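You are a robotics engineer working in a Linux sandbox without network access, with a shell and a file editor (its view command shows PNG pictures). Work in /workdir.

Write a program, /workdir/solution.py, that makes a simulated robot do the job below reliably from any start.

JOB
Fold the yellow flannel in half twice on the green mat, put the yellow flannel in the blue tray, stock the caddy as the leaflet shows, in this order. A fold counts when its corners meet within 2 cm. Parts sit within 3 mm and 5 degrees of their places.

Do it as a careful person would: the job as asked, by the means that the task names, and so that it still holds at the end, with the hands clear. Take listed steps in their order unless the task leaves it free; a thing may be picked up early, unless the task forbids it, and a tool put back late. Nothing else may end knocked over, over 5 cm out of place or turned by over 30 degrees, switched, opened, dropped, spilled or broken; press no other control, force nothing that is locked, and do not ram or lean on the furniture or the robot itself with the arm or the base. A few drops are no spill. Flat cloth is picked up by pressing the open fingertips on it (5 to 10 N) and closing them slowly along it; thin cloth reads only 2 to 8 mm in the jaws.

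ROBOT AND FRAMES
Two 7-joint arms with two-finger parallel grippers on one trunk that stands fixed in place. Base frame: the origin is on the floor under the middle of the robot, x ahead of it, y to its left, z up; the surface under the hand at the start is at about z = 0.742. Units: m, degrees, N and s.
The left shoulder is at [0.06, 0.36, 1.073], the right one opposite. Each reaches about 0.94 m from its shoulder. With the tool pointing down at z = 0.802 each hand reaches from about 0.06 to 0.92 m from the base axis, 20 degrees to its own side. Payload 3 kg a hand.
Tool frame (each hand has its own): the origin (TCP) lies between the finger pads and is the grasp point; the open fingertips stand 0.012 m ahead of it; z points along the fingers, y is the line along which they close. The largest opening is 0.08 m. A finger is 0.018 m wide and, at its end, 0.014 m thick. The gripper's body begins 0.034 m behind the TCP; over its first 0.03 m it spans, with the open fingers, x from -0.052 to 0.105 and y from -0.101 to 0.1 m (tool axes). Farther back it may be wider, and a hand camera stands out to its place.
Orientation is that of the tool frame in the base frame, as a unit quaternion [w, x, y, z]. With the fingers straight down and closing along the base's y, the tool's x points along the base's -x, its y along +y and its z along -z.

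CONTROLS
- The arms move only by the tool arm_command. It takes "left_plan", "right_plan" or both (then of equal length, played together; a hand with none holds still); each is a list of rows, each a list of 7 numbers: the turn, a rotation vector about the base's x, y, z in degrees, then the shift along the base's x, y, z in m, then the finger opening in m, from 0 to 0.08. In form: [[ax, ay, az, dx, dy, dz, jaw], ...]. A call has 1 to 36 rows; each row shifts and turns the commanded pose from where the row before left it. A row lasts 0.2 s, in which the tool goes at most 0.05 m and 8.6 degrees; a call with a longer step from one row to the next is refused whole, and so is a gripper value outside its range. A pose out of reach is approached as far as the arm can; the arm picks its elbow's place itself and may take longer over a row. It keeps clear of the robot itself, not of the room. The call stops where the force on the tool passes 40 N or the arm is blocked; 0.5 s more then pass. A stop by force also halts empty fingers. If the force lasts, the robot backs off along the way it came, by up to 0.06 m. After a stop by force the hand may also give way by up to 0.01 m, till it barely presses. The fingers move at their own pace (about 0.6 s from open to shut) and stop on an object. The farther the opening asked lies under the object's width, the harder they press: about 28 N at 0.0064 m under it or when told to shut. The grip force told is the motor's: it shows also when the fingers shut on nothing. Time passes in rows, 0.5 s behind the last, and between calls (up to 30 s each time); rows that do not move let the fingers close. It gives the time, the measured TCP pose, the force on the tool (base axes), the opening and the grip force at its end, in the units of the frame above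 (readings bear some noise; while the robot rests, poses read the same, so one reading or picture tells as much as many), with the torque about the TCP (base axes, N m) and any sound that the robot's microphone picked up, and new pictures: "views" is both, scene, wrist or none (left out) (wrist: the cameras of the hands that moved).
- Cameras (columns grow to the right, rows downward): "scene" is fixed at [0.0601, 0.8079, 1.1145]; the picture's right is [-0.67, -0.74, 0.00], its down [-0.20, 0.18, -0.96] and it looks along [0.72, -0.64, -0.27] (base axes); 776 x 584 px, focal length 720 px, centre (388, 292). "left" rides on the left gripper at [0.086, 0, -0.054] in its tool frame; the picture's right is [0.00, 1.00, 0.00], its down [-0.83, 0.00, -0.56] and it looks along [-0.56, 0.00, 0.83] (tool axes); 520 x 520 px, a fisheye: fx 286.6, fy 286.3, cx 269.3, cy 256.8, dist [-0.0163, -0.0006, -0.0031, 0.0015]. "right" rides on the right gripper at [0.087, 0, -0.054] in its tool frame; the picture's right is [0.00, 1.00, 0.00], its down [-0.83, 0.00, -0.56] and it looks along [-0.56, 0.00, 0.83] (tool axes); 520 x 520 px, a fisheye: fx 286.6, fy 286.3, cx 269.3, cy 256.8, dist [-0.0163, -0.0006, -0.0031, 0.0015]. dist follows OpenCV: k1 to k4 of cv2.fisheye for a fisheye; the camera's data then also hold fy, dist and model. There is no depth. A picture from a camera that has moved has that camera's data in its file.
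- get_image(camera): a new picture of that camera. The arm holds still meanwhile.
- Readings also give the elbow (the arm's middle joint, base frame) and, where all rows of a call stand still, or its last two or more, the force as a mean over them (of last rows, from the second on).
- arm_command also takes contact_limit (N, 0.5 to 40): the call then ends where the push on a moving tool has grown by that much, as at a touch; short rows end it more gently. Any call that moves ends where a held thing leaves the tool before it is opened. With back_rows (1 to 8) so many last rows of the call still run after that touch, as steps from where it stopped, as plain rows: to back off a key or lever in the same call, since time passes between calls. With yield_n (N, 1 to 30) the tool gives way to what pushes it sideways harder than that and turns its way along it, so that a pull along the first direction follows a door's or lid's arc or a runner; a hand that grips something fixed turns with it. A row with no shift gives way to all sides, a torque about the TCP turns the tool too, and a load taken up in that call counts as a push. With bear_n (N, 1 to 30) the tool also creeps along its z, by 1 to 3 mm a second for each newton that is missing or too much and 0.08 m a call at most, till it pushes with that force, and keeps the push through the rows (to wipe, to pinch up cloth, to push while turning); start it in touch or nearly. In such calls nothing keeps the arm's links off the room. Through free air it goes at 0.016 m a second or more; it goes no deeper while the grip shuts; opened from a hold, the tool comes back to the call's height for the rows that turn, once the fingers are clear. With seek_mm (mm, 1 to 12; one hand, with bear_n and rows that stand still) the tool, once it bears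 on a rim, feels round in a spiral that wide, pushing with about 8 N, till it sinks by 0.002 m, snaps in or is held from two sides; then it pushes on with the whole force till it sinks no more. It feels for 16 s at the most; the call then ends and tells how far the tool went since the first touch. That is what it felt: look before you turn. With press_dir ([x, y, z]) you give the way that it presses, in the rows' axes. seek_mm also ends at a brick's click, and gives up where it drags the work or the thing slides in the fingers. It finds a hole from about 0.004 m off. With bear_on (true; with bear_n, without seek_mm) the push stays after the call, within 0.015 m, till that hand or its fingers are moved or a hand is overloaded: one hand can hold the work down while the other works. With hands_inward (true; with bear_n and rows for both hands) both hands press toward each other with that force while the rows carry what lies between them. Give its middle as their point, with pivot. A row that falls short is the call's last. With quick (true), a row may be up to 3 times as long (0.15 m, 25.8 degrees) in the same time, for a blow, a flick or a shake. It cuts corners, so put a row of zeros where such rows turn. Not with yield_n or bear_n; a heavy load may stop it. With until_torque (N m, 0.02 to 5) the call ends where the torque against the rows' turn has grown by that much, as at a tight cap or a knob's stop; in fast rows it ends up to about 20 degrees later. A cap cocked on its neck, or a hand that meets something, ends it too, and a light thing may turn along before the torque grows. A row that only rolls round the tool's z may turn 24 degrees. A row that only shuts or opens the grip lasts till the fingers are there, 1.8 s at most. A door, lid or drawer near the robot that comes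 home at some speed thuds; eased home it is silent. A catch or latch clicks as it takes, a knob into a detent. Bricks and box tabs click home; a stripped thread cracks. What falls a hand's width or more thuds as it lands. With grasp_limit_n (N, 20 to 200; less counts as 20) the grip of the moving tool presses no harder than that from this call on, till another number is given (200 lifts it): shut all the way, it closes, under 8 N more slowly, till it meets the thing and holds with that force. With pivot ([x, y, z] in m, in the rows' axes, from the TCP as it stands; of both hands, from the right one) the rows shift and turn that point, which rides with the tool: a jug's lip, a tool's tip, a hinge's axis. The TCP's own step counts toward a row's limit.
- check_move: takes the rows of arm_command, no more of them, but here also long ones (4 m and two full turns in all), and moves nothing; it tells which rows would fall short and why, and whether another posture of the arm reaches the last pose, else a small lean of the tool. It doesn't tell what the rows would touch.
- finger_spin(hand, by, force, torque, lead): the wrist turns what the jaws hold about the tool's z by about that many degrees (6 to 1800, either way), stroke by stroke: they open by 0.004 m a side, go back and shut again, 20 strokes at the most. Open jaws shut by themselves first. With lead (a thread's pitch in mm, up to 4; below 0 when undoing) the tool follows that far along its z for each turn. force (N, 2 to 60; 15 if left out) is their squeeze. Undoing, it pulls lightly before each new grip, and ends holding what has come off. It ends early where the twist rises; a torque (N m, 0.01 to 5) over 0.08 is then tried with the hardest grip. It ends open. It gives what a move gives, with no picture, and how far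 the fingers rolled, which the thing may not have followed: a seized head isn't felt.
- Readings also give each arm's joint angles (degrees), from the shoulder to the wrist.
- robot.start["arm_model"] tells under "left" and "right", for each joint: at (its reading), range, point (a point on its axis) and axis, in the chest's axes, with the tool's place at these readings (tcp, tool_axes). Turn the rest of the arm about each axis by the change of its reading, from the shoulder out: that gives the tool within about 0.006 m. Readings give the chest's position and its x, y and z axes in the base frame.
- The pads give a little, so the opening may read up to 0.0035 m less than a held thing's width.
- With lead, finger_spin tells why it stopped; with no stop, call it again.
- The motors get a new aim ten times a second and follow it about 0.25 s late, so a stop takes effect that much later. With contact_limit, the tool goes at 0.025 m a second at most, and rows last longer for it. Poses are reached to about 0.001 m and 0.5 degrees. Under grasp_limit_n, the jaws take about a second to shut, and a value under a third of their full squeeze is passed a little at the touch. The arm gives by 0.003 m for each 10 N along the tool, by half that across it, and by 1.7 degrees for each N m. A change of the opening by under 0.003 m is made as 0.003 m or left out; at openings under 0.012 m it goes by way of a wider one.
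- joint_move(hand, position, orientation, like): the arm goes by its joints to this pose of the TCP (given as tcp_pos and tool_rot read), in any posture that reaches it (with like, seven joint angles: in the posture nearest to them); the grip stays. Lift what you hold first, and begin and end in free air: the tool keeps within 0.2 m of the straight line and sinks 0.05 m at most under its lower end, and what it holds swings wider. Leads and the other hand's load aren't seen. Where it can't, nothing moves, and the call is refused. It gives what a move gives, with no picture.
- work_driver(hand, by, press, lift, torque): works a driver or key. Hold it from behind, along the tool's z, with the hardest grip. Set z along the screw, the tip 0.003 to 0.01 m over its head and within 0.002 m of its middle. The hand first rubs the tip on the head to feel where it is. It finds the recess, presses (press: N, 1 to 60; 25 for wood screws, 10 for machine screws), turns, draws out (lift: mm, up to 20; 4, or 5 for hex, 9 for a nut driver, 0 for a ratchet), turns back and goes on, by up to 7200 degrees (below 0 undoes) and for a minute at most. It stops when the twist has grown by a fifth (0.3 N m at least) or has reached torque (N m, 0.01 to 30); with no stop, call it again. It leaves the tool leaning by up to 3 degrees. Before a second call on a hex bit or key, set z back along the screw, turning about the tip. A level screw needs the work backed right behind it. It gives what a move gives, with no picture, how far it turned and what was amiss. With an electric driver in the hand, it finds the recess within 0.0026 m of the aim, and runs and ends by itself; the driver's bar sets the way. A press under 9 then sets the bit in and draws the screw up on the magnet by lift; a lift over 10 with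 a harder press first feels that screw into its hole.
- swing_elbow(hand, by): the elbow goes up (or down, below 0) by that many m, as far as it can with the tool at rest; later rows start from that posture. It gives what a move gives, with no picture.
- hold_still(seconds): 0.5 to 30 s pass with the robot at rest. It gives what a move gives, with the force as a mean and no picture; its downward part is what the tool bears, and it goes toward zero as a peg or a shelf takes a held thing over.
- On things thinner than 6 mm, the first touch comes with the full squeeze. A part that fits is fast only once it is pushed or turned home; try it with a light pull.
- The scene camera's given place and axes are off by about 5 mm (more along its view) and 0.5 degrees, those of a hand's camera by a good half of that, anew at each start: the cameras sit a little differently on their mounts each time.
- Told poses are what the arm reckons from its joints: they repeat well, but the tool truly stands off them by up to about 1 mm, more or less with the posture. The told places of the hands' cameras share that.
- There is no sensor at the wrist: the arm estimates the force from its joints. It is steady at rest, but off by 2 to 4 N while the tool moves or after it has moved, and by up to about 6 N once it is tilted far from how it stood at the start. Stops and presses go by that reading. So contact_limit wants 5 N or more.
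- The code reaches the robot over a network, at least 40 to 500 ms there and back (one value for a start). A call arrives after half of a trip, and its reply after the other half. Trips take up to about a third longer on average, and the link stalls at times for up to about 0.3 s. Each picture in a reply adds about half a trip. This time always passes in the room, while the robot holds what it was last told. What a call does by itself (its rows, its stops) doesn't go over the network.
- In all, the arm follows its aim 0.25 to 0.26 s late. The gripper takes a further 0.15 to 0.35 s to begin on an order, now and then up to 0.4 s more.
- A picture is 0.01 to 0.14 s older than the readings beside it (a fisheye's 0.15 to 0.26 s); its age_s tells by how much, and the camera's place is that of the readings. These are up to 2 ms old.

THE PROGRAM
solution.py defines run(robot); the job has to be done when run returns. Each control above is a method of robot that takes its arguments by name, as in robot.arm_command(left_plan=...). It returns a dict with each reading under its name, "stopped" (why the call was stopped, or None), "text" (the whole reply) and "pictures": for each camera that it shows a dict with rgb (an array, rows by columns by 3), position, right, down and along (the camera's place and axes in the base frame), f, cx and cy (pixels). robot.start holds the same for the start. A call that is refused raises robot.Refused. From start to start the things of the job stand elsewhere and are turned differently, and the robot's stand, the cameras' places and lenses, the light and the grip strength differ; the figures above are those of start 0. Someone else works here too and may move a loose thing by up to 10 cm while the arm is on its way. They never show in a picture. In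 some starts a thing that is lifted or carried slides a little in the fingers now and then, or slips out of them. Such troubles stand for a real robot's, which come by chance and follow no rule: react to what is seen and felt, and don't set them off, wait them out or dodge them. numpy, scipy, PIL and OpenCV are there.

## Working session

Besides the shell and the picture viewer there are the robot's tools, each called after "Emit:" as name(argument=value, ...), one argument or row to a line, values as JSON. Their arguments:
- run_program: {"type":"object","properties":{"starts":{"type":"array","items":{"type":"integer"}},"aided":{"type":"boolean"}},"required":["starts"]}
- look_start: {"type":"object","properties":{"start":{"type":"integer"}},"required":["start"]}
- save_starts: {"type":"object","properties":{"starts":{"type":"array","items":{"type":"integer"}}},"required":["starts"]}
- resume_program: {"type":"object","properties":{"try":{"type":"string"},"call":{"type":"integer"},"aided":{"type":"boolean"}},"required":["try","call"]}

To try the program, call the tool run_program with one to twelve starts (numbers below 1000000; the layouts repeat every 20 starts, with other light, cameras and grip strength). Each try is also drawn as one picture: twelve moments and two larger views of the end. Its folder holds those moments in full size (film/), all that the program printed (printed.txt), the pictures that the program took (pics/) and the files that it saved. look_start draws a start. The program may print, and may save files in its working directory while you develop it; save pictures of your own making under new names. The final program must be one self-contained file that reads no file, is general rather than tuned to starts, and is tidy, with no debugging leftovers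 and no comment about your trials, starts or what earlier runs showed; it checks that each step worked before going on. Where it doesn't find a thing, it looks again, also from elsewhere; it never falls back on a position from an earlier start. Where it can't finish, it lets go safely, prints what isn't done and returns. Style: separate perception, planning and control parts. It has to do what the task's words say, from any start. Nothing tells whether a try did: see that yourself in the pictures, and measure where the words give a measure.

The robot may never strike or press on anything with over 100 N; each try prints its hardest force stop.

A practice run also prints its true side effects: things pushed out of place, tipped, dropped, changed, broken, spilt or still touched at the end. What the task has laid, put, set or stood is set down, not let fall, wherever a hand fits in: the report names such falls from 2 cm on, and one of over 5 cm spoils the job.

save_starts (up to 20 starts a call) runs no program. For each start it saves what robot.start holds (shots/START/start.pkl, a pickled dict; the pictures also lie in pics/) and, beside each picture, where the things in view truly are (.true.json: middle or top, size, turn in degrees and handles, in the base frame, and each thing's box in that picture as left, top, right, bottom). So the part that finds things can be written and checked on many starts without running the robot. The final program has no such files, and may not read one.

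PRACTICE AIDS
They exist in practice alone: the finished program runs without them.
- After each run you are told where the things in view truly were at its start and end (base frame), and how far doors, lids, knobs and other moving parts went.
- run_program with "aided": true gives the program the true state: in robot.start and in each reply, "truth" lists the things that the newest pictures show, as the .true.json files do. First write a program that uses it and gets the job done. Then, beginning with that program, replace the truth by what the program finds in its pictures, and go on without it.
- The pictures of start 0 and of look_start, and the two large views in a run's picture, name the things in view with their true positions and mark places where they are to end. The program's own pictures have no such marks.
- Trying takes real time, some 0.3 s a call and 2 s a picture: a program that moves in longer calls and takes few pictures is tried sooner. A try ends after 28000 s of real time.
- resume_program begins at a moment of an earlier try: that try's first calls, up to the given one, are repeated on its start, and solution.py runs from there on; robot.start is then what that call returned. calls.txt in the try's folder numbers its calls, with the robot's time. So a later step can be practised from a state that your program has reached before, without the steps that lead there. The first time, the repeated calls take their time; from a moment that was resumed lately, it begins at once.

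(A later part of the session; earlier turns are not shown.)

Emit:
run_program(
  starts=[160,161,163,164,165,166,167,169,170,172,177,178],
  aided=true,
)

```text
start 160: the program ran to its end; ended at 905 s after 474 calls; force stops 0; side effects: none; picture: runs/064_start160/film.png
truly, at the start (base frame, m): yellow flannel middle [0.716, -0.055, 0.763], its own corners [[0.7, 0.059, 0.743], [0.766, -0.032, 0.745], [0.677, -0.169, 0.743], [0.727, -0.04, 0.784]], 20% lying open; tray top [0.728, -0.36, 0.744], turned -90.0 degrees; polishing caddy middle [0.847, 0.21, 0.758], turned 90.0 degrees; polish bottle middle [0.674, 0.305, 0.783], turned -44.0 degrees; large felt bob middle [0.567, 0.485, 0.771], turned -173.0 degrees; small felt bob middle [0.702, 0.447, 0.773], turned -116.0 degrees; compound bar middle [0.615, 0.239, 0.767], turned 113.0 degrees; compound bar middle [0.631, 0.386, 0.767], turned 55.0 degrees; compound bar middle [0.752, 0.365, 0.767], turned 10.0 degrees; blue tray middle [0.728, -0.36, 0.755], turned -90.0 degrees
truly, at the end (base frame, m): yellow flannel middle [0.729, -0.059, 0.744], its own corners [[0.586, -0.221, 0.744], [0.834, -0.197, 0.753], [0.802, 0.099, 0.753], [0.59, 0.08, 0.753]], 86% lying open; green mat top [0.758, -0.02, 0.742], turned -90.0 degrees; tray top [0.728, -0.36, 0.744], turned -90.0 degrees; polishing caddy middle [0.847, 0.21, 0.758], turned 90.0 degrees; polish bottle middle [0.674, 0.305, 0.783], turned -44.0 degrees; large felt bob middle [0.567, 0.485, 0.771], turned -173.0 degrees; small felt bob middle [0.702, 0.447, 0.773], turned -116.0 degrees; compound bar middle [0.615, 0.239, 0.767], turned 113.0 degrees; compound bar middle [0.631, 0.386, 0.767], turned 55.0 degrees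; compound bar middle [0.752, 0.365, 0.767], turned 10.0 degrees; blue tray middle [0.728, -0.36, 0.755], turned -90.0 degrees

start 161: the program ran to its end; ended at 1156 s after 593 calls; force stops 0; side effects: none; picture: runs/064_start161/film.png
truly, at the start (base frame, m): yellow flannel middle [0.737, -0.068, 0.761], its own corners [[0.763, 0.04, 0.743], [0.795, -0.071, 0.743], [0.637, -0.129, 0.745], [0.743, -0.106, 0.778]], 22% lying open; green mat top [0.758, -0.07, 0.742], turned -90.0 degrees; tray top [0.728, -0.41, 0.744], turned -90.0 degrees; polishing caddy middle [0.856, 0.32, 0.756], turned -123.0 degrees; polish bottle middle [0.58, 0.295, 0.783], turned -93.0 degrees; large felt bob middle [0.609, 0.374, 0.771], turned 51.0 degrees; small felt bob middle [0.713, 0.341, 0.773], turned -143.0 degrees; compound bar middle [0.681, 0.427, 0.767], turned -44.0 degrees; compound bar middle [0.585, 0.437, 0.767], turned -4.0 degrees; compound bar middle [0.612, 0.193, 0.767], turned -172.0 degrees; blue tray middle [0.728, -0.41, 0.755], turned -90.0 degrees
truly, at the end (base frame, m): yellow flannel middle [0.651, -0.104, 0.745], its own corners [[0.579, 0.054, 0.745], [0.579, 0.053, 0.743], [0.58, -0.264, 0.743], [0.578, -0.259, 0.744]], 49% lying open; green mat top [0.758, -0.07, 0.742], turned -90.0 degrees; tray top [0.728, -0.41, 0.744], turned -90.0 degrees; polishing caddy middle [0.856, 0.32, 0.756], turned -123.0 degrees; polish bottle middle [0.58, 0.295, 0.783], turned -93.0 degrees; large felt bob middle [0.609, 0.374, 0.771], turned 51.0 degrees; small felt bob middle [0.713, 0.341, 0.773], turned -143.0 degrees; compound bar middle [0.681, 0.427, 0.767], turned -44.0 degrees; compound bar middle [0.585, 0.437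, 0.767], turned -4.0 degrees; compound bar middle [0.612, 0.193, 0.767], turned -172.0 degrees; blue tray middle [0.728, -0.41, 0.755], turned -90.0 degrees

start 163: the program ran to its end; ended at 1085 s after 554 calls; force stops 0; side effects: none; picture: runs/064_start163/film.png
truly, at the start (base frame, m): yellow flannel middle [0.774, -0.187, 0.764], its own corners [[0.724, -0.105, 0.743], [0.807, -0.16, 0.743], [0.736, -0.298, 0.748], [0.801, -0.217, 0.789]], 19% lying open; green mat top [0.758, -0.22, 0.742], turned -90.0 degrees; tray top [0.728, -0.56, 0.744], turned -90.0 degrees; polishing caddy middle [0.876, 0.14, 0.756], turned 16.0 degrees; polish bottle middle [0.796, -0.055, 0.785], turned 86.0 degrees; large felt bob middle [0.587, 0.169, 0.771], turned -169.0 degrees; small felt bob middle [0.643, 0.046, 0.773], turned 98.0 degrees; compound bar middle [0.702, 0.322, 0.767], turned 159.0 degrees; compound bar middle [0.59, 0.096, 0.767], turned -178.0 degrees; compound bar middle [0.705, 0.156, 0.767], turned 56.0 degrees
truly, at the end (base frame, m): yellow flannel middle [0.759, -0.227, 0.753], its own corners [[0.781, -0.335, 0.754], [0.784, -0.08, 0.743], [0.814, -0.34, 0.758], [0.583, -0.295, 0.743]], 32% lying open; green mat top [0.758, -0.22, 0.742], turned -90.0 degrees; tray top [0.728, -0.56, 0.744], turned -90.0 degrees; polishing caddy middle [0.876, 0.14, 0.756], turned 16.0 degrees; polish bottle middle [0.771, 0.249, 0.783], turned 106.0 degrees; large felt bob middle [0.587, 0.169, 0.771], turned -169.0 degrees; small felt bob middle [0.643, 0.046, 0.773], turned 98.0 degrees; compound bar middle [0.702, 0.322, 0.767], turned 159.0 degrees; compound bar middle [0.59, 0.096, 0.767], turned -178.0 degrees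; compound bar middle [0.705, 0.156, 0.767], turned 56.0 degrees; blue tray middle [0.728, -0.56, 0.755], turned -90.0 degrees

start 164: the program ran to its end; ended at 812 s after 463 calls; force stops 1, the hardest at 40 N; side effects: none; picture: runs/064_start164/film.png
truly, at the start (base frame, m): yellow flannel middle [0.732, -0.138, 0.761], its own corners [[0.688, -0.034, 0.743], [0.77, -0.1, 0.743], [0.679, -0.243, 0.743], [0.811, -0.171, 0.743]], 21% lying open; green mat top [0.758, -0.07, 0.742], turned -90.0 degrees; tray top [0.728, -0.41, 0.744], turned -90.0 degrees; polishing caddy middle [0.858, 0.25, 0.756], turned 39.0 degrees; polish bottle middle [0.585, 0.264, 0.783], turned 79.0 degrees; large felt bob middle [0.681, 0.235, 0.771], turned 175.0 degrees; small felt bob middle [0.818, 0.395, 0.773], turned 4.0 degrees; compound bar middle [0.696, 0.299, 0.767], turned 85.0 degrees; compound bar middle [0.666, 0.35, 0.767], turned -177.0 degrees; compound bar middle [0.57, 0.191, 0.767], turned 31.0 degrees; blue tray middle [0.728, -0.41, 0.755], turned -90.0 degrees
truly, at the end (base frame, m): yellow flannel middle [0.599, -0.109, 0.762], its own corners [[0.57, -0.052, 0.743], [0.593, -0.043, 0.744], [0.585, -0.037, 0.749], [0.545, -0.061, 0.741]], 20% lying open; green mat top [0.758, -0.07, 0.742], turned -90.0 degrees; tray top [0.728, -0.41, 0.744], turned -90.0 degrees; polishing caddy middle [0.858, 0.25, 0.756], turned 39.0 degrees; polish bottle middle [0.585, 0.264, 0.783], turned 79.0 degrees; large felt bob middle [0.681, 0.235, 0.771], turned 175.0 degrees; small felt bob middle [0.818, 0.395, 0.773], turned 4.0 degrees; compound bar middle [0.696, 0.299, 0.767], turned 85.0 degrees; compound bar middle [0.666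, 0.35, 0.767], turned -177.0 degrees; compound bar middle [0.57, 0.191, 0.767], turned 31.0 degrees; blue tray middle [0.728, -0.41, 0.755], turned -90.0 degrees

start 165: the program ran to its end; ended at 821 s after 428 calls; force stops 0; side effects: none; picture: runs/064_start165/film.png
truly, at the start (base frame, m): yellow flannel middle [0.768, -0.149, 0.762], its own corners [[0.803, -0.043, 0.743], [0.824, -0.162, 0.743], [0.669, -0.216, 0.743], [0.761, -0.183, 0.783]], 24% lying open; green mat top [0.758, -0.12, 0.742], turned -90.0 degrees; tray top [0.728, -0.46, 0.744], turned -90.0 degrees; polishing caddy middle [0.815, 0.106, 0.758], turned -121.0 degrees; polish bottle middle [0.667, 0.193, 0.783], turned -28.0 degrees; large felt bob middle [0.683, 0.304, 0.771], turned -78.0 degrees; small felt bob middle [0.566, 0.4, 0.773], turned -152.0 degrees; compound bar middle [0.734, 0.403, 0.767], turned -173.0 degrees; compound bar middle [0.575, 0.253, 0.767], turned 65.0 degrees; compound bar middle [0.602, 0.14, 0.767], turned 20.0 degrees; blue tray middle [0.728, -0.46, 0.755], turned -90.0 degrees
truly, at the end (base frame, m): yellow flannel middle [0.722, -0.154, 0.746], its own corners [[0.581, 0.004, 0.753], [0.803, -0.027, 0.757], [0.805, -0.311, 0.747], [0.577, -0.307, 0.743]], 81% lying open; green mat top [0.758, -0.12, 0.742], turned -90.0 degrees; tray top [0.728, -0.46, 0.744], turned -90.0 degrees; polishing caddy middle [0.815, 0.106, 0.758], turned -121.0 degrees; polish bottle middle [0.667, 0.193, 0.783], turned -28.0 degrees; large felt bob middle [0.683, 0.304, 0.771], turned -78.0 degrees; small felt bob middle [0.566, 0.4, 0.773], turned -152.0 degrees; compound bar middle [0.734, 0.403, 0.767], turned -173.0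 degrees; compound bar middle [0.575, 0.253, 0.767], turned 65.0 degrees; compound bar middle [0.602, 0.14, 0.767], turned 20.0 degrees; blue tray middle [0.728, -0.46, 0.755], turned -90.0 degrees

start 166: the program ran to its end; ended at 795 s after 396 calls; force stops 1, the hardest at 40 N; side effects: none; picture: runs/064_start166/film.png
truly, at the start (base frame, m): yellow flannel middle [0.763, 0.037, 0.759], its own corners [[0.737, 0.154, 0.743], [0.808, 0.077, 0.743], [0.722, -0.068, 0.743], [0.803, 0.034, 0.751]], 21% lying open; green mat top [0.758, 0.08, 0.742], turned -90.0 degrees; tray top [0.728, -0.26, 0.744], turned -90.0 degrees; polishing caddy middle [0.863, 0.469, 0.756], turned -61.0 degrees; polish bottle middle [0.674, 0.347, 0.783], turned -98.0 degrees; large felt bob middle [0.665, 0.49, 0.771], turned 175.0 degrees; small felt bob middle [0.654, 0.575, 0.773], turned -39.0 degrees; compound bar middle [0.667, 0.411, 0.767], turned 46.0 degrees; compound bar middle [0.576, 0.382, 0.767], turned -2.0 degrees; compound bar middle [0.593, 0.453, 0.767], turned -92.0 degrees
truly, at the end (base frame, m): yellow flannel middle [0.79, 0.02, 0.754], its own corners [[0.729, -0.029, 0.747], [0.766, -0.131, 0.749], [0.706, 0.004, 0.743], [0.86, 0.198, 0.743]], 39% lying open; green mat top [0.758, 0.08, 0.742], turned -90.0 degrees; tray top [0.728, -0.26, 0.744], turned -90.0 degrees; polishing caddy middle [0.863, 0.469, 0.756], turned -61.0 degrees; polish bottle middle [0.749, 0.399, 0.783], turned -58.0 degrees; large felt bob middle [0.665, 0.49, 0.771], turned 175.0 degrees; small felt bob middle [0.654, 0.575, 0.773], turned -39.0 degrees; compound bar middle [0.667, 0.411, 0.767], turned 46.0 degrees; compound bar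 middle [0.576, 0.382, 0.767], turned -2.0 degrees; compound bar middle [0.593, 0.453, 0.767], turned -92.0 degrees; blue tray middle [0.728, -0.26, 0.755], turned -90.0 degrees

start 167: the program ran to its end; ended at 849 s after 404 calls; force stops 1, the hardest at 40 N; side effects: none; picture: runs/064_start167/film.png
truly, at the start (base frame, m): yellow flannel middle [0.751, -0.152, 0.761], its own corners [[0.78, -0.047, 0.743], [0.808, -0.159, 0.743], [0.64, -0.212, 0.744], [0.755, -0.175, 0.782]], 24% lying open; tray top [0.778, -0.46, 0.744], turned -90.0 degrees; polishing caddy middle [0.823, 0.228, 0.756], turned -77.0 degrees; polish bottle middle [0.628, 0.389, 0.783], turned -106.0 degrees; large felt bob middle [0.646, 0.148, 0.771], turned 20.0 degrees; small felt bob middle [0.944, 0.241, 0.773], turned 164.0 degrees; compound bar middle [0.711, 0.234, 0.767], turned -72.0 degrees; compound bar middle [0.801, 0.442, 0.767], turned -80.0 degrees; compound bar middle [0.625, 0.231, 0.767], turned 88.0 degrees
truly, at the end (base frame, m): yellow flannel middle [0.783, -0.115, 0.754], its own corners [[0.735, -0.064, 0.744], [0.626, -0.179, 0.764], [0.817, -0.224, 0.75], [0.893, 0.003, 0.743]], 41% lying open; green mat top [0.808, -0.12, 0.742], turned -90.0 degrees; tray top [0.778, -0.46, 0.744], turned -90.0 degrees; polishing caddy middle [0.823, 0.228, 0.756], turned -77.0 degrees; polish bottle middle [0.628, 0.389, 0.783], turned -106.0 degrees; large felt bob middle [0.646, 0.148, 0.771], turned 20.0 degrees; small felt bob middle [0.944, 0.241, 0.773], turned 164.0 degrees; compound bar middle [0.711, 0.234, 0.767], turned -72.0 degrees; compound bar middle [0.801, 0.442, 0.767], turned -80.0 degrees; compound bar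 middle [0.625, 0.231, 0.767], turned 88.0 degrees; blue tray middle [0.778, -0.46, 0.755], turned -90.0 degrees

start 169: the program ran to its end; ended at 1016 s after 485 calls; force stops 0; side effects: none; picture: runs/064_start169/film.png
truly, at the start (base frame, m): yellow flannel middle [0.804, -0.111, 0.761], its own corners [[0.767, -0.013, 0.743], [0.846, -0.083, 0.748], [0.761, -0.23, 0.743], [0.828, -0.108, 0.769]], 22% lying open; green mat top [0.758, -0.12, 0.742], turned -90.0 degrees; tray top [0.728, -0.46, 0.744], turned -90.0 degrees; polishing caddy middle [0.865, 0.307, 0.756], turned 137.0 degrees; polish bottle middle [0.698, 0.15, 0.783], turned -174.0 degrees; large felt bob middle [0.644, 0.367, 0.771], turned -99.0 degrees; small felt bob middle [0.592, 0.27, 0.773], turned -1.0 degrees; compound bar middle [0.631, 0.188, 0.767], turned -30.0 degrees; compound bar middle [0.692, 0.265, 0.767], turned -49.0 degrees; compound bar middle [0.569, 0.176, 0.767], turned -173.0 degrees; blue tray middle [0.728, -0.46, 0.755], turned -90.0 degrees
truly, at the end (base frame, m): yellow flannel middle [0.651, -0.157, 0.745], its own corners [[0.579, -0.314, 0.746], [0.58, -0.314, 0.744], [0.578, 0.002, 0.743], [0.58, -0.008, 0.756]], 51% lying open; green mat top [0.758, -0.12, 0.742], turned -90.0 degrees; tray top [0.728, -0.46, 0.744], turned -90.0 degrees; polishing caddy middle [0.865, 0.307, 0.756], turned 137.0 degrees; polish bottle middle [0.771, 0.2, 0.783], turned -174.0 degrees; large felt bob middle [0.644, 0.367, 0.771], turned -99.0 degrees; small felt bob middle [0.592, 0.27, 0.773], turned -1.0 degrees; compound bar middle [0.631, 0.188, 0.767], turned -30.0 degrees; compound bar middle [0.692, 0.265, 0.767], turned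 -49.0 degrees; compound bar middle [0.569, 0.176, 0.767], turned -173.0 degrees; blue tray middle [0.728, -0.46, 0.755], turned -90.0 degrees

start 170: the program ran to its end; ended at 721 s after 384 calls; force stops 1, the hardest at 41 N; side effects: none; picture: runs/064_start170/film.png
truly, at the start (base frame, m): yellow flannel middle [0.809, -0.165, 0.759], its own corners [[0.791, -0.049, 0.743], [0.863, -0.124, 0.743], [0.768, -0.283, 0.743], [0.779, -0.192, 0.782]], 26% lying open; green mat top [0.758, -0.12, 0.742], turned -90.0 degrees; tray top [0.728, -0.46, 0.744], turned -90.0 degrees; polishing caddy middle [0.81, 0.317, 0.756], turned 110.0 degrees; polish bottle middle [0.765, 0.165, 0.783], turned -71.0 degrees; large felt bob middle [0.642, 0.415, 0.771], turned 8.0 degrees; small felt bob middle [0.667, 0.21, 0.773], turned 162.0 degrees; compound bar middle [0.565, 0.288, 0.767], turned -24.0 degrees; compound bar middle [0.668, 0.324, 0.767], turned -33.0 degrees; compound bar middle [0.696, 0.155, 0.767], turned -161.0 degrees; blue tray middle [0.728, -0.46, 0.755], turned -90.0 degrees
truly, at the end (base frame, m): yellow flannel middle [0.737, -0.131, 0.751], its own corners [[0.765, -0.072, 0.755], [0.688, -0.047, 0.744], [0.69, -0.276, 0.744], [0.747, -0.273, 0.747]], 43% lying open; green mat top [0.758, -0.12, 0.742], turned -90.0 degrees; tray top [0.728, -0.46, 0.744], turned -90.0 degrees; polishing caddy middle [0.81, 0.317, 0.756], turned 110.0 degrees; polish bottle middle [0.765, 0.165, 0.783], turned -71.0 degrees; large felt bob middle [0.642, 0.415, 0.771], turned 8.0 degrees; small felt bob middle [0.667, 0.21, 0.773], turned 162.0 degrees; compound bar middle [0.565, 0.288, 0.767], turned -24.0 degrees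; compound bar middle [0.668, 0.324, 0.767], turned -33.0 degrees; compound bar middle [0.696, 0.155, 0.767], turned -161.0 degrees; blue tray middle [0.728, -0.46, 0.755], turned -90.0 degrees

start 172: the program ran to its end; ended at 786 s after 394 calls; force stops 3, the hardest at 40 N; side effects: none; picture: runs/064_start172/film.png
truly, at the start (base frame, m): yellow flannel middle [0.698, 0.011, 0.764], its own corners [[0.687, 0.113, 0.743], [0.742, 0.02, 0.743], [0.613, -0.077, 0.743], [0.706, -0.007, 0.792]], 21% lying open; green mat top [0.758, 0.08, 0.742], turned -90.0 degrees; tray top [0.728, -0.26, 0.744], turned -90.0 degrees; polishing caddy middle [0.882, 0.483, 0.756], turned 72.0 degrees; polish bottle middle [0.741, 0.308, 0.784], turned 143.0 degrees; large felt bob middle [0.662, 0.406, 0.771], turned 70.0 degrees; small felt bob middle [0.738, 0.459, 0.773], turned 70.0 degrees; compound bar middle [0.594, 0.477, 0.767], turned 7.0 degrees; compound bar middle [0.645, 0.544, 0.767], turned -7.0 degrees; compound bar middle [0.657, 0.339, 0.767], turned 149.0 degrees; blue tray middle [0.728, -0.26, 0.755], turned -90.0 degrees
truly, at the end (base frame, m): yellow flannel middle [0.737, -0.245, 0.751], its own corners [[0.703, -0.151, 0.772], [0.7, -0.155, 0.769], [0.707, -0.153, 0.763], [0.699, -0.152, 0.766]], 25% lying open; green mat top [0.758, 0.08, 0.742], turned -90.0 degrees; tray top [0.728, -0.26, 0.744], turned -90.0 degrees; polishing caddy middle [0.882, 0.483, 0.756], turned 72.0 degrees; polish bottle middle [0.749, 0.628, 0.783], turned 163.0 degrees; large felt bob middle [0.662, 0.406, 0.771], turned 70.0 degrees; small felt bob middle [0.738, 0.459, 0.773], turned 70.0 degrees; compound bar middle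 [0.594, 0.477, 0.767], turned 7.0 degrees; compound bar middle [0.645, 0.544, 0.767], turned -7.0 degrees; compound bar middle [0.657, 0.339, 0.767], turned 149.0 degrees; blue tray middle [0.728, -0.26, 0.755], turned -90.0 degrees

start 177: the program ran to its end; ended at 844 s after 460 calls; force stops 1, the hardest at 40 N; side effects: none; picture: runs/064_start177/film.png
truly, at the start (base frame, m): yellow flannel middle [0.725, -0.003, 0.762], its own corners [[0.748, 0.111, 0.743], [0.765, -0.02, 0.744], [0.655, -0.112, 0.743], [0.722, -0.035, 0.79]], 22% lying open; green mat top [0.808, -0.02, 0.742], turned -90.0 degrees; tray top [0.778, -0.36, 0.744], turned -90.0 degrees; polishing caddy middle [0.848, 0.315, 0.756], turned -90.0 degrees; polish bottle middle [0.695, 0.213, 0.783], turned -130.0 degrees; large felt bob middle [0.627, 0.394, 0.771], turned 10.0 degrees; small felt bob middle [0.633, 0.268, 0.773], turned -6.0 degrees; compound bar middle [0.737, 0.423, 0.767], turned 62.0 degrees; compound bar middle [0.649, 0.538, 0.767], turned -84.0 degrees; compound bar middle [0.956, 0.318, 0.767], turned -178.0 degrees
truly, at the end (base frame, m): yellow flannel middle [0.784, -0.356, 0.749], its own corners [[0.729, -0.263, 0.751], [0.73, -0.286, 0.754], [0.721, -0.276, 0.753], [0.734, -0.262, 0.746]], 26% lying open; green mat top [0.808, -0.02, 0.742], turned -90.0 degrees; tray top [0.778, -0.36, 0.744], turned -90.0 degrees; polishing caddy middle [0.848, 0.315, 0.756], turned -90.0 degrees; polish bottle middle [0.761, 0.548, 0.783], turned -110.0 degrees; large felt bob middle [0.627, 0.394, 0.771], turned 10.0 degrees; small felt bob middle [0.633, 0.268, 0.773], turned -6.0 degrees; compound bar middle [0.737, 0.423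, 0.767], turned 62.0 degrees; compound bar middle [0.649, 0.538, 0.767], turned -84.0 degrees; compound bar middle [0.956, 0.318, 0.767], turned -178.0 degrees; blue tray middle [0.778, -0.36, 0.755], turned -90.0 degrees

start 178: the program ran to its end; ended at 964 s after 489 calls; force stops 0; side effects: none; picture: runs/064_start178/film.png
truly, at the start (base frame, m): yellow flannel middle [0.767, -0.02, 0.76], its own corners [[0.727, 0.087, 0.743], [0.807, 0.013, 0.743], [0.715, -0.131, 0.745], [0.785, -0.064, 0.77]], 23% lying open; green mat top [0.758, 0.03, 0.742], turned -90.0 degrees; tray top [0.728, -0.31, 0.744], turned -90.0 degrees; polishing caddy middle [0.846, 0.4, 0.756], turned -158.0 degrees; polish bottle middle [0.618, 0.456, 0.783], turned 155.0 degrees; large felt bob middle [0.672, 0.578, 0.771], turned 160.0 degrees; small felt bob middle [0.789, 0.572, 0.773], turned -174.0 degrees; compound bar middle [0.79, 0.255, 0.769], turned -63.0 degrees; compound bar middle [0.599, 0.284, 0.767], turned 57.0 degrees; compound bar middle [0.676, 0.341, 0.767], turned -95.0 degrees; blue tray middle [0.728, -0.31, 0.755], turned -90.0 degrees
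truly, at the end (base frame, m): yellow flannel middle [0.652, 0.054, 0.747], its own corners [[0.575, 0.126, 0.744], [0.581, 0.124, 0.743], [0.575, 0.126, 0.75], [0.569, 0.126, 0.748]], 26% lying open; green mat top [0.758, 0.03, 0.742], turned -90.0 degrees; tray top [0.728, -0.31, 0.744], turned -90.0 degrees; polishing caddy middle [0.846, 0.4, 0.756], turned -158.0 degrees; polish bottle middle [0.618, 0.456, 0.783], turned 155.0 degrees; large felt bob middle [0.672, 0.578, 0.771], turned 160.0 degrees; small felt bob middle [0.789, 0.572, 0.773], turned -174.0 degrees; compound bar middle [0.728, 0.499, 0.767], turned -20.0 degrees; compound bar middle [0.599, 0.284, 0.767], turned 57.0 degrees; compound bar middle [0.676, 0.341, 0.767], turned -95.0 degrees; blue tray middle [0.728, -0.31, 0.755], turned -90.0 degrees
```

```bash
cd /workdir && ls && wc -l src/*.py && ls runs | tail -15
```

```text
__pycache__
build.py
cam.py
dev.py
ds.py
harness.py
kin.py
lg.sh
mock.py
mont.py
pics
runs
sc.py
shots
show.py
sm.py
solution.py
src
src_048
src_056
src_059
src_061
src_062
st.py
start0
t_c.py
t_cal.py
t_cal2.py
t_cal3.py
t_e.py
t_first.py
t_g1.py
t_gap.py
t_h.py
t_h2.py
t_held.py
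t_lean.py
t_lean2.py
t_lv.py
t_mock.py
t_off.py
t_p.py
t_plan.py
t_plan2.py
t_plan3.py
t_q.py
t_s.py
t_sl.py
t_top.py
t_tq.py
t_v.py
t_x.py
t_z.py
tm.py
tops.py
two.sh
v
view.py
zoom.py
zv.py
   132 src/a_base.py
   438 src/b_see.py
   492 src/c_parts.py
   140 src/d_cloth.py
   191 src/e_caddy.py
   143 src/f_arms.py
   380 src/g_fold.py
   271 src/h_stock.py
    43 src/z_run.py
  2230 total
063_start17
063_start3
063_start7
064_start160
064_start161
064_start163
064_start164
064_start165
064_start166
064_start167
064_start169
064_start170
064_start172
064_start177
064_start178
```

```bash
cd /workdir && cat src/g_fold.py
```

```text
# ======================================================================================
# Control: the flannel
# ======================================================================================

class Folder:
    """Opens the flannel out, folds it and lays it in the tray.

    Cloth that is let down on the mat tucks its corners under. So whatever is laid first hangs
    before the bench and is then drawn over the bench's edge. Places are given as ahead of
    the mat's near edge, aside of the lane along which the flannel is laid, and height.
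    """

    PASSES, ROUNDS = 40, 10     # how often in all it tries to lay the flannel open, and to fold it
    HEAP_ENDS = ([-0.3, -1], [-0.3, -1], [-1, -0.1], None)     # where it takes a heap that stays a heap, in turn
    HANG = -0.065               # ahead of the mat, where hanging halves are clear of the bench

    def __init__(self, arms, mat):
        self.arms, self.mat = arms, mat
        self.near = mat.middle[0] - mat.size[0] / 2
        shoulder_x, shoulder_y, _ = SHOULDER["left"]
        self.lane = max(mat.middle[1] - 0.035, shoulder_y - 0.135 - np.sqrt(0.85 ** 2 - (self.near + 0.235 - shoulder_x) ** 2))
        self.far = min(0.265, shoulder_x - self.near + np.sqrt(0.85 ** 2 - (shoulder_y - 0.135 - self.lane) ** 2))
        self.misses, self.passes_left = 0, self.PASSES
        self.tray = None

    def spot(self, ahead, aside, height):
        return np.array([self.near + ahead, self.lane + aside, MAT_Z + height])

    def hover(self, hand, ahead, aside, height, yaw=0.0):
        return reaching(hand, self.spot(ahead, aside, height), yaw)

    def see(self, hand):
        return Flannel(self.arms.look(hand), self.mat.middle)

    def withdraw(self, hand):
        """The path that takes a hand up from the bench and out to its side."""
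        pose = self.arms.pose(hand)
        return [pose.raised(max(MAT_Z + 0.14 - pose.pos[2], 0)), self.hover(hand, -0.03, 0.36 if hand == "left" else -0.36, 0.26)]

    def survey(self, ahead=0.11, aside=0.0, height=0.26):
        """Take both empty hands away and look at the flannel from above, or from farther round if it does not show."""
        arms = self.arms
        arms.jaw.update(dict.fromkeys(HANDS, JAW_MAX))
        arms.move(left=self.withdraw("left"), right=[self.withdraw("right")[0], self.hover("right", ahead, aside, height)])
        for other in (-0.25, 0.1):
            try:
                return self.see("right")
            except Trouble:
                arms.move(right=self.hover("right", 0.08, other, 0.34))
        return self.see("right")

    # ---- pinching

    def holds(self, hand):
        return self.arms.jaw[hand] == 0 and self.arms.width(hand) > CLOTH_WIDTH and self.arms.squeeze(hand) > 1

    def pinches(self, flannel):
        """The planner for pinches that need not be exact; their opening changes after each miss."""
        return Pinches(flannel, self.tray, self.near - 0.02, PINCH_JAW + 0.006 * (self.misses % 3))

    def touch_down(self, poses, jaw, force, thick=0.003):
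        """Set the open fingertips on the cloth; returns the torques that the hands felt just before."""
        self.arms.jaw.update(dict.fromkeys(poses, jaw))
        self.arms.move(**{hand: [pose.raised(0.07), pose.raised(thick + 0.01), pose.raised(thick)] for hand, pose in poses.items()})
        unloaded = {hand: self.arms.torque(hand) for hand in poses}
        self.arms.press(poses, force, 6)
        return unloaded

    def level(self, hand, yaw, unloaded):
        """Roll a hand that presses on uneven cloth until both fingertips bear a share of the load."""
        arms, axis = self.arms, at(heading(yaw), 0)
        jaw = arms.jaw[hand]
        for _ in range(3):
            share = (arms.torque(hand) - unloaded) @ axis / (PINCH_FORCE * (jaw / 2 + 0.007))
            if abs(share) < 0.7:
                return
            arms.play({hand: [[*0.55 * np.sign(share) * axis, 0, 0, 0, jaw]] * 2 + [[0] * 6 + [jaw]] * 3},
                      bear_n=PINCH_FORCE, press_dir=DOWN)

    def closing_rows(self, hand, yaw):
        """Rows that shut the fingers slowly; the hand stirs a little, as a row at rest would wait for them."""
        gap = max(self.arms.width(hand), 0.0)
        return [[0, 0, 0, *((-1) ** k * 0.0012 * heading(yaw)), 0, width]
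                for k, width in enumerate([*np.linspace(gap, min(gap, 0.011), 7)[1:], 0, 0])]

    def pinch(self, poses, jaw=PINCH_JAW, thick=0.003, uneven=False):
        """Press the open fingertips on the cloth, close them slowly and ease off; says whether all hands hold it."""
        arms = self.arms
        unloaded = self.touch_down(poses, jaw, PINCH_FORCE, thick)
        for hand in poses if uneven else ():
            self.level(hand, poses[hand].yaw, unloaded[hand])
        for _ in range(3):
            rows = {hand: self.closing_rows(hand, pose.yaw) for hand, pose in poses.items()}
            if not arms.play(rows, bear_n=PINCH_FORCE, press_dir=DOWN):
                break
            arms.jaw.update({hand: max(arms.width(hand), 0.0) for hand in poses})
            arms.press(poses, PINCH_FORCE, 4)
        arms.play({hand: [[0, 0, 0, 0, 0, 0.001, 0]] * 4 + [[0, 0, 0, 0, 0, 0.003, 0]] * 3 for hand in poses})
        held = all(self.holds(hand) for hand in poses)
        self.misses += not held
        note("pinch", held) if not held else None
        return held

    def let_go(self, *hands):
        self.arms.grip(**dict.fromkeys(hands, 0.05))
        self.arms.move(speed=0.15, **{hand: self.arms.pose(hand).raised(0.06) for hand in hands})

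    def take(self, hand, lookout, choose, thick=0.003):
        """Look from lookout and make the first possible one of the pinches that choose(planner) lists."""
        arms = self.arms
        other = arms.pose("left" if hand == "right" else "right")
        for _ in range(4):
            arms.jaw[hand] = JAW_MAX
            arms.move(**{hand: lookout})
            planner = self.pinches(self.see(hand))
            choices = ({hand: [pose.raised(0.07), pose]} for pose in choose(planner) if pose is not None and hands_clear(pose, other))
            if self.pinch({hand: arms.first_possible(choices)[hand][-1]}, planner.jaw, thick, uneven=True):
                return
            self.let_go(hand)
        raise Trouble(f"the {hand} hand gets no hold of the flannel")

    # ---- carrying

    def span(self):
        return float(np.linalg.norm(self.arms.pose("left").pos - self.arms.pose("right").pos))

    def carry(self, stations, span, yaws=INWARD_YAW, speed=0.15):
        """Move both hands, span apart, through (ahead, aside, height) stations."""
        self.arms.move(speed=speed, **{hand: [self.hover(hand, ahead, aside + way * span / 2, height, yaws[hand])
                                              for ahead, aside, height in stations]
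                                       for hand, way in (("left", 1), ("right", -1))})
        if not all(self.holds(hand) for hand in HANDS):
            raise Trouble("the flannel slipped out of a hand")

    def hang_and_lay(self, span, first=0.0, last=0.0, yaws=INWARD_YAW):
        """Let the flannel hang from both hands and draw it out flat on the mat, from one aside to another."""
        self.carry([(0.05, first, 0.2), (-0.05, first, 0.3)], span, yaws, 0.2)
        self.carry([(-0.05, first, 0.21), (0.1, (first + last) / 2, 0.19),
                    (self.far - 0.015, last, 0.115 + (0.265 - self.far) / 2), (self.far, last, 0.055)], span, yaws)

    def put_down(self):
        """Let go of whatever the hands still hold, low over the mat."""
        arms = self.arms
        holding = [hand for hand in HANDS if self.holds(hand)]
        for hand in HANDS:
            if hand not in holding:
                arms.grip(**{hand: 0.05})
                arms.head_for(**{hand: self.withdraw(hand)})
        if not holding:
            return
        middle = np.mean([arms.pose(hand).pos for hand in holding], axis=0)
        if middle[2] > MAT_Z + 0.075 or middle[0] < self.near:
            shift = (self.spot(0.22, 0.0, 0.0) - middle)[:2]
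            arms.head_for(speed=0.15, **{hand: [
                reaching(hand, at(arms.pose(hand).pos[:2] + share * shift, MAT_Z + height), arms.pose(hand).yaw)
                for share, height in ((0.3, 0.26), (0.7, 0.2), (1, 0.06))] for hand in holding})
        arms.grip(**dict.fromkeys(holding, 0.05))

    # ---- opening out

    def lay_from_heap(self, flannel, end):
        """Find two neighbouring corners of a heap, as the lowest points of the hanging cloth, and lay it out by them."""
        arms = self.arms
        on_mat = self.mat.outside_by(flannel.middle) < 0
        self.take("right", reaching("right", at(flannel.middle - (0.06, 0), MAT_Z + 0.24)), lambda plan: plan.on_heap(end), 0.01)
        yaw = bearing("right", self.spot(0.13, 0, 0))
        shift = max(0.0, -0.075 - self.lane)
        arms.move(right=[eased("right", arms.pose("right").raised(0.1 if on_mat else 0.25)),
                         self.hover("right", 0.13, min(0.11 + shift, 0.17), 0.47, yaw)])
        arms.move(speed=0.17, right=[self.hover("right", 0.13, aside + shift, height, yaw)
                                     for aside, height in ((-0.07, 0.29), (-0.25, 0.13), (-0.30, 0.12))])
        self.take("left", self.hover("left", 0.17, 0.05 + shift, 0.22), thick=0.005, choose=lambda plan: [
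            plan.outermost("left", [0, 1], yaws_about(-30, 30)), plan.outermost("left", [0, 1], [-75, -90])])
        span = self.span()
        note("diagonal", span)
        self.hang_and_lay(span, 0.08 - span / 2, 0.14 - span / 2, dict(left=-85.0, right=0.0))
        self.let_go("right")
        self.take("right", self.hover("right", 0.07, -0.07, 0.22), Pinches.at_trailing_corner)
        note("side", self.span())
        self.hang_and_lay(np.clip(self.span() - 0.015, 0.2, 0.26))
        self.let_go(*HANDS)

    def lay_again(self, flannel):
        """Take the two near corners of a roughly open flannel and lay it out anew by them."""
        planner, poses, clean = self.pinches(flannel), {}, True
        for hand, way in (("left", 0.8), ("right", -0.8)):
            poses[hand] = planner.at_corner(hand, [-1, way])
            if poses[hand] is None:
                poses[hand], clean = required(planner.outermost(hand, [-1, way], yaws_about(INWARD_YAW[hand], 30))), False
        if poses["left"].pos[1] - poses["right"].pos[1] < 0.14 or not hands_clear(*poses.values()):
            return self.lay_from_heap(flannel, self.HEAP_ENDS[0])
        if not self.pinch(poses, planner.jaw, uneven=not clean):
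            raise Trouble("a pinch came up empty")
        note("pair", clean, self.span())
        self.hang_and_lay(FLANNEL_SIDE - 2 * SIDE_INSET - 0.01 if clean else min(self.span() + 0.02, 0.25))
        self.let_go(*HANDS)

    def open_out(self):
        """Lay the flannel out until it lies open; returns it with its square."""
        as_heap = as_sheet = 0      # passes in a row that found it so
        while True:
            flannel = self.survey()
            sheet, share = flannel.spread_sheet(), flannel.area / FLANNEL_SIDE ** 2
            note("open", share)
            if sheet is not None:
                return flannel, sheet
            if not self.passes_left:
                raise Trouble("the flannel does not come open")
            self.passes_left -= 1
            as_heap = as_heap + 1 if share < 0.36 else 0
            as_sheet = as_sheet + 1 if (share > 0.54 or flannel.is_folded(1, slack=0.015)) and as_sheet < 4 else 0
            try:
                if as_sheet:
                    self.lay_again(flannel)
                else:
                    self.lay_from_heap(flannel, self.HEAP_ENDS[max(as_heap - 1, 0) % len(self.HEAP_ENDS)])
            except Trouble as trouble:
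                note("trouble", trouble)
                self.put_down()

    # ---- folding

    def lay_folded(self, span, aside, last_height):
        """Draw the halves that hang before the bench on to the mat; the opened fingers stroke the crease flat."""
        arms = self.arms
        self.carry([(self.HANG, aside, 0.19)], span)
        arms.wait(1.0)
        self.carry([(self.HANG, aside, 0.115), (0.07, aside, 0.09), (0.155, aside, last_height + 0.008), (0.17, aside, last_height)],
                   span, speed=0.12)
        arms.grip(**dict.fromkeys(HANDS, 0.02))
        arms.head_for(speed=0.1, **{hand: [eased(hand, arms.pose(hand).shifted(step)) for step in ([0.035, 0, 0], [0.04, 0, 0.05])]
                                    for hand in HANDS})

    def fold_first(self, flannel, sheet):
        """Lift the sheet by its middle line, so that both halves hang together, and lay them down."""
        if not self.pinch(crease_pinches(flannel, sheet)):
            raise Trouble("a pinch came up empty")
        span = self.span() - 0.002
        self.carry([(0.14, 0, 0.1), (0.05, 0, 0.19)], span)
        self.lay_folded(span, 0.0, 0.02)
        note("STAGE first")
        flannel = self.survey(0.1, 0, 0.2)
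        if not flannel.is_folded(1):
            raise Trouble("the first fold's corners do not meet")
        return flannel

    def see_edge(self, edge, yaw):
        """A close look with the left hand, from outside, at an edge of the folded flannel; yaw points inward."""
        self.arms.jaw["left"] = PINCH_JAW
        self.arms.move(left=required(pinch_pose("left", edge + 0.022 * heading(yaw), yaw, 2)).raised(0.04))
        return self.see("left")

    def bare_lower_layer(self, edge, yaw):
        """Push the strip's upper layer back, in small steps, until a narrow ledge of the lower one shows; returns its edge."""
        arms, inward, pushed = self.arms, heading(yaw), 0.0
        while pushed < 0.022:
            flannel = self.see_edge(edge, yaw)
            edge, ledge = edge - flannel.reach(edge, -inward, 0.025) * inward, flannel.ledge(edge, inward)
            if ledge > 0.007:
                return edge
            push = max(0.0095 - ledge, 0.003) if ledge else 0.0075
            self.touch_down({"left": required(pinch_pose("left", edge + (0.012 + ledge) * inward, yaw, 2))}, PINCH_JAW, 5)
            arms.play({"left": [[0, 0, 0, *(push / 4 * inward), 0, PINCH_JAW]] * 4}, bear_n=5, press_dir=DOWN)
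            arms.move(speed=0.1, left=arms.pose("left").raised(0.012))
            pushed += push
            note("push", push)
        raise Trouble("the strip's lower layer does not show")

    def take_open_edge(self, edge, yaw):
        """Pinch both layers at a place on the strip's open edge with the left hand.

        A pinch takes only the layer that the fingertips touch. So the fingers lean, and just their rims
        bear on the lower layer, which lifts the upper one in. The hand then leans out of the right arm's way.
        """
        arms = self.arms
        edge = self.bare_lower_layer(edge, yaw)
        if self.pinch({"left": required(pinch_pose("left", edge + 0.004 * heading(yaw), yaw, 1, 24))}):
            arms.move(speed=0.1, left=arms.pose("left").raised(0.005))
            if mat_shows(arms.look("left"), edge + 0.005 * heading(yaw)):
                return arms.move(left=replace(arms.pose("left"), lean=np.array([32.0, -10.0])))
        raise Trouble("the left hand gets no hold of the strip's lower layer")

    def fold_second(self, flannel):
        """Lift the strip by its middle line, turn it side-on and lay its halves down together."""
        arms, strip = self.arms, flannel.box()
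        ahead = heading(strip.yaw)
        edge = strip.middle - flannel.reach(strip.middle, -ahead) * ahead
        crease = strip.middle + (flannel.reach(strip.middle, ahead) - 0.009) * ahead
        arms.move(right=Pose(at(crease - [0.06, 0.24], MAT_Z + 0.17), 180), left=Pose(at(edge + [0, 0.2], MAT_Z + 0.17)))
        self.take_open_edge(edge, strip.yaw)
        for inset in (0, 0.003, -0.002):
            if self.pinch({"right": required(pinch_pose("right", crease - inset * ahead, strip.yaw + 180, 2))}, thick=0.004):
                break
            self.let_go("right")
        else:
            raise Trouble("the right hand gets no hold of the strip's crease")
        span, aside = self.span() + 0.002, self.mat.middle[1] + 0.025 - self.lane
        start, goal = (arms.pose("left").pos + arms.pose("right").pos)[:2] / 2, self.spot(-0.04, aside, 0)[:2]
        arms.move(speed=0.14, **arms.first_possible(quarter_turn(start, goal, span, leans) for leans in (
            (28, -4), (25, -6), (32, 0), (30, -10), (22, -12), (35, -6))))
        self.lay_folded(span, aside, 0.029)
        note("STAGE second")
        flannel = self.survey(0.08, aside, 0.16)
        if not (flannel.is_folded(2) and self.layers_meet(flannel)):
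            raise Trouble("the second fold's corners do not meet")

    def layers_meet(self, flannel):
        """Whether the top layer comes near enough to the folded flannel's open side, which the silhouette does not tell."""
        arms, square = self.arms, flannel.box()
        edge = square.place(0.042 - square.size[0] / 2, square.size[1] / 2)
        arms.move(right=self.withdraw("right"))
        arms.move(left=Pose(at(edge + (0, 0.03), MAT_Z + 0.14), square.yaw - 90))
        note("STAGE side")
        flannel = self.see_edge(edge, square.yaw - 90)
        arms.move(left=self.withdraw("left"))
        flannel.ledge(edge, heading(square.yaw - 90)); flannel.ledge(edge, heading(square.yaw - 90), 0.011)
        return flannel.ledge(edge, heading(square.yaw - 90), 0.02) == 0

    # ---- into the tray

    def squeeze_corner(self, tip, outward):
        """Take the folded flannel's closed corner, where all layers join, between the right hand's fingers."""
        arms = self.arms
        pose = required(pinch_pose("right", tip - 0.017 * outward, angle_of(outward), 0))
        self.touch_down({"right": pose}, 0.064, 5)
        arms.play({"right": [[0, 0, 0, 0, 0, 0.0005, 0.064]] * 2})
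        for _ in range(3):
            if not arms.play({"right": self.closing_rows("right", pose.yaw) + [[0] * 7]}):
                break
        arms.move(speed=0.05, right=arms.pose("right").raised(0.008))

    def see_tray(self):
        """Find where the tray stands now; returns the view."""
        for ahead, aside, height in ((-0.02, -0.31, 0.2), (-0.08, -0.3, 0.33), (-0.1, -0.4, 0.33)):
            self.arms.move(right=[self.withdraw("right")[0], reaching("right", at(self.mat.place(ahead, aside), MAT_Z + height))])
            view = self.arms.look("right")
            tray = find_tray(view)
            if tray is not None:
                self.tray = tray
                return view
        raise Trouble("the tray is not in view")

    def lay_in_tray(self):
        """Draw the folded flannel into the tray, closed corner first."""
        arms, leading = self.arms, -45.0
        flannel = Flannel(self.see_tray(), self.mat.middle)
        for _ in range(3):
            arms.move(right=reaching("right", at(flannel.middle - (0.03, 0), MAT_Z + 0.16)))
            flannel = self.see("right")
            square = flannel.box()
            leading += wrap(square.yaw + 45 - leading, 90)
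            tip = flannel.farthest(heading(leading))
            self.squeeze_corner(tip, heading(leading))
            if self.holds("right"):
                arms.head_for(speed=0.1, right=way_into_tray(self.tray, tip))
                leading = -65.0
            arms.grip(right=0.03)
            arms.jaw["right"] = 0.05
            note("STAGE tray")
            flannel = Flannel(self.see_tray(), self.mat.middle)
            if not flannel.is_folded(2, slack=0.008):
                break
            if flannel.lies_in(self.tray):
                return
        raise Trouble("the flannel does not lie folded in the tray")

    def fold_and_stow(self):
        """The flannel's whole job; whatever goes wrong, it starts again from laying the flannel out."""
        self.see_tray()
        for left_over in reversed(range(self.ROUNDS)):
            try:
                self.fold_second(self.fold_first(*self.open_out()))
                return self.lay_in_tray()
            except Trouble as trouble:
                note("redo", trouble)
                self.put_down()
                if not (left_over and self.passes_left):
                    raise
```

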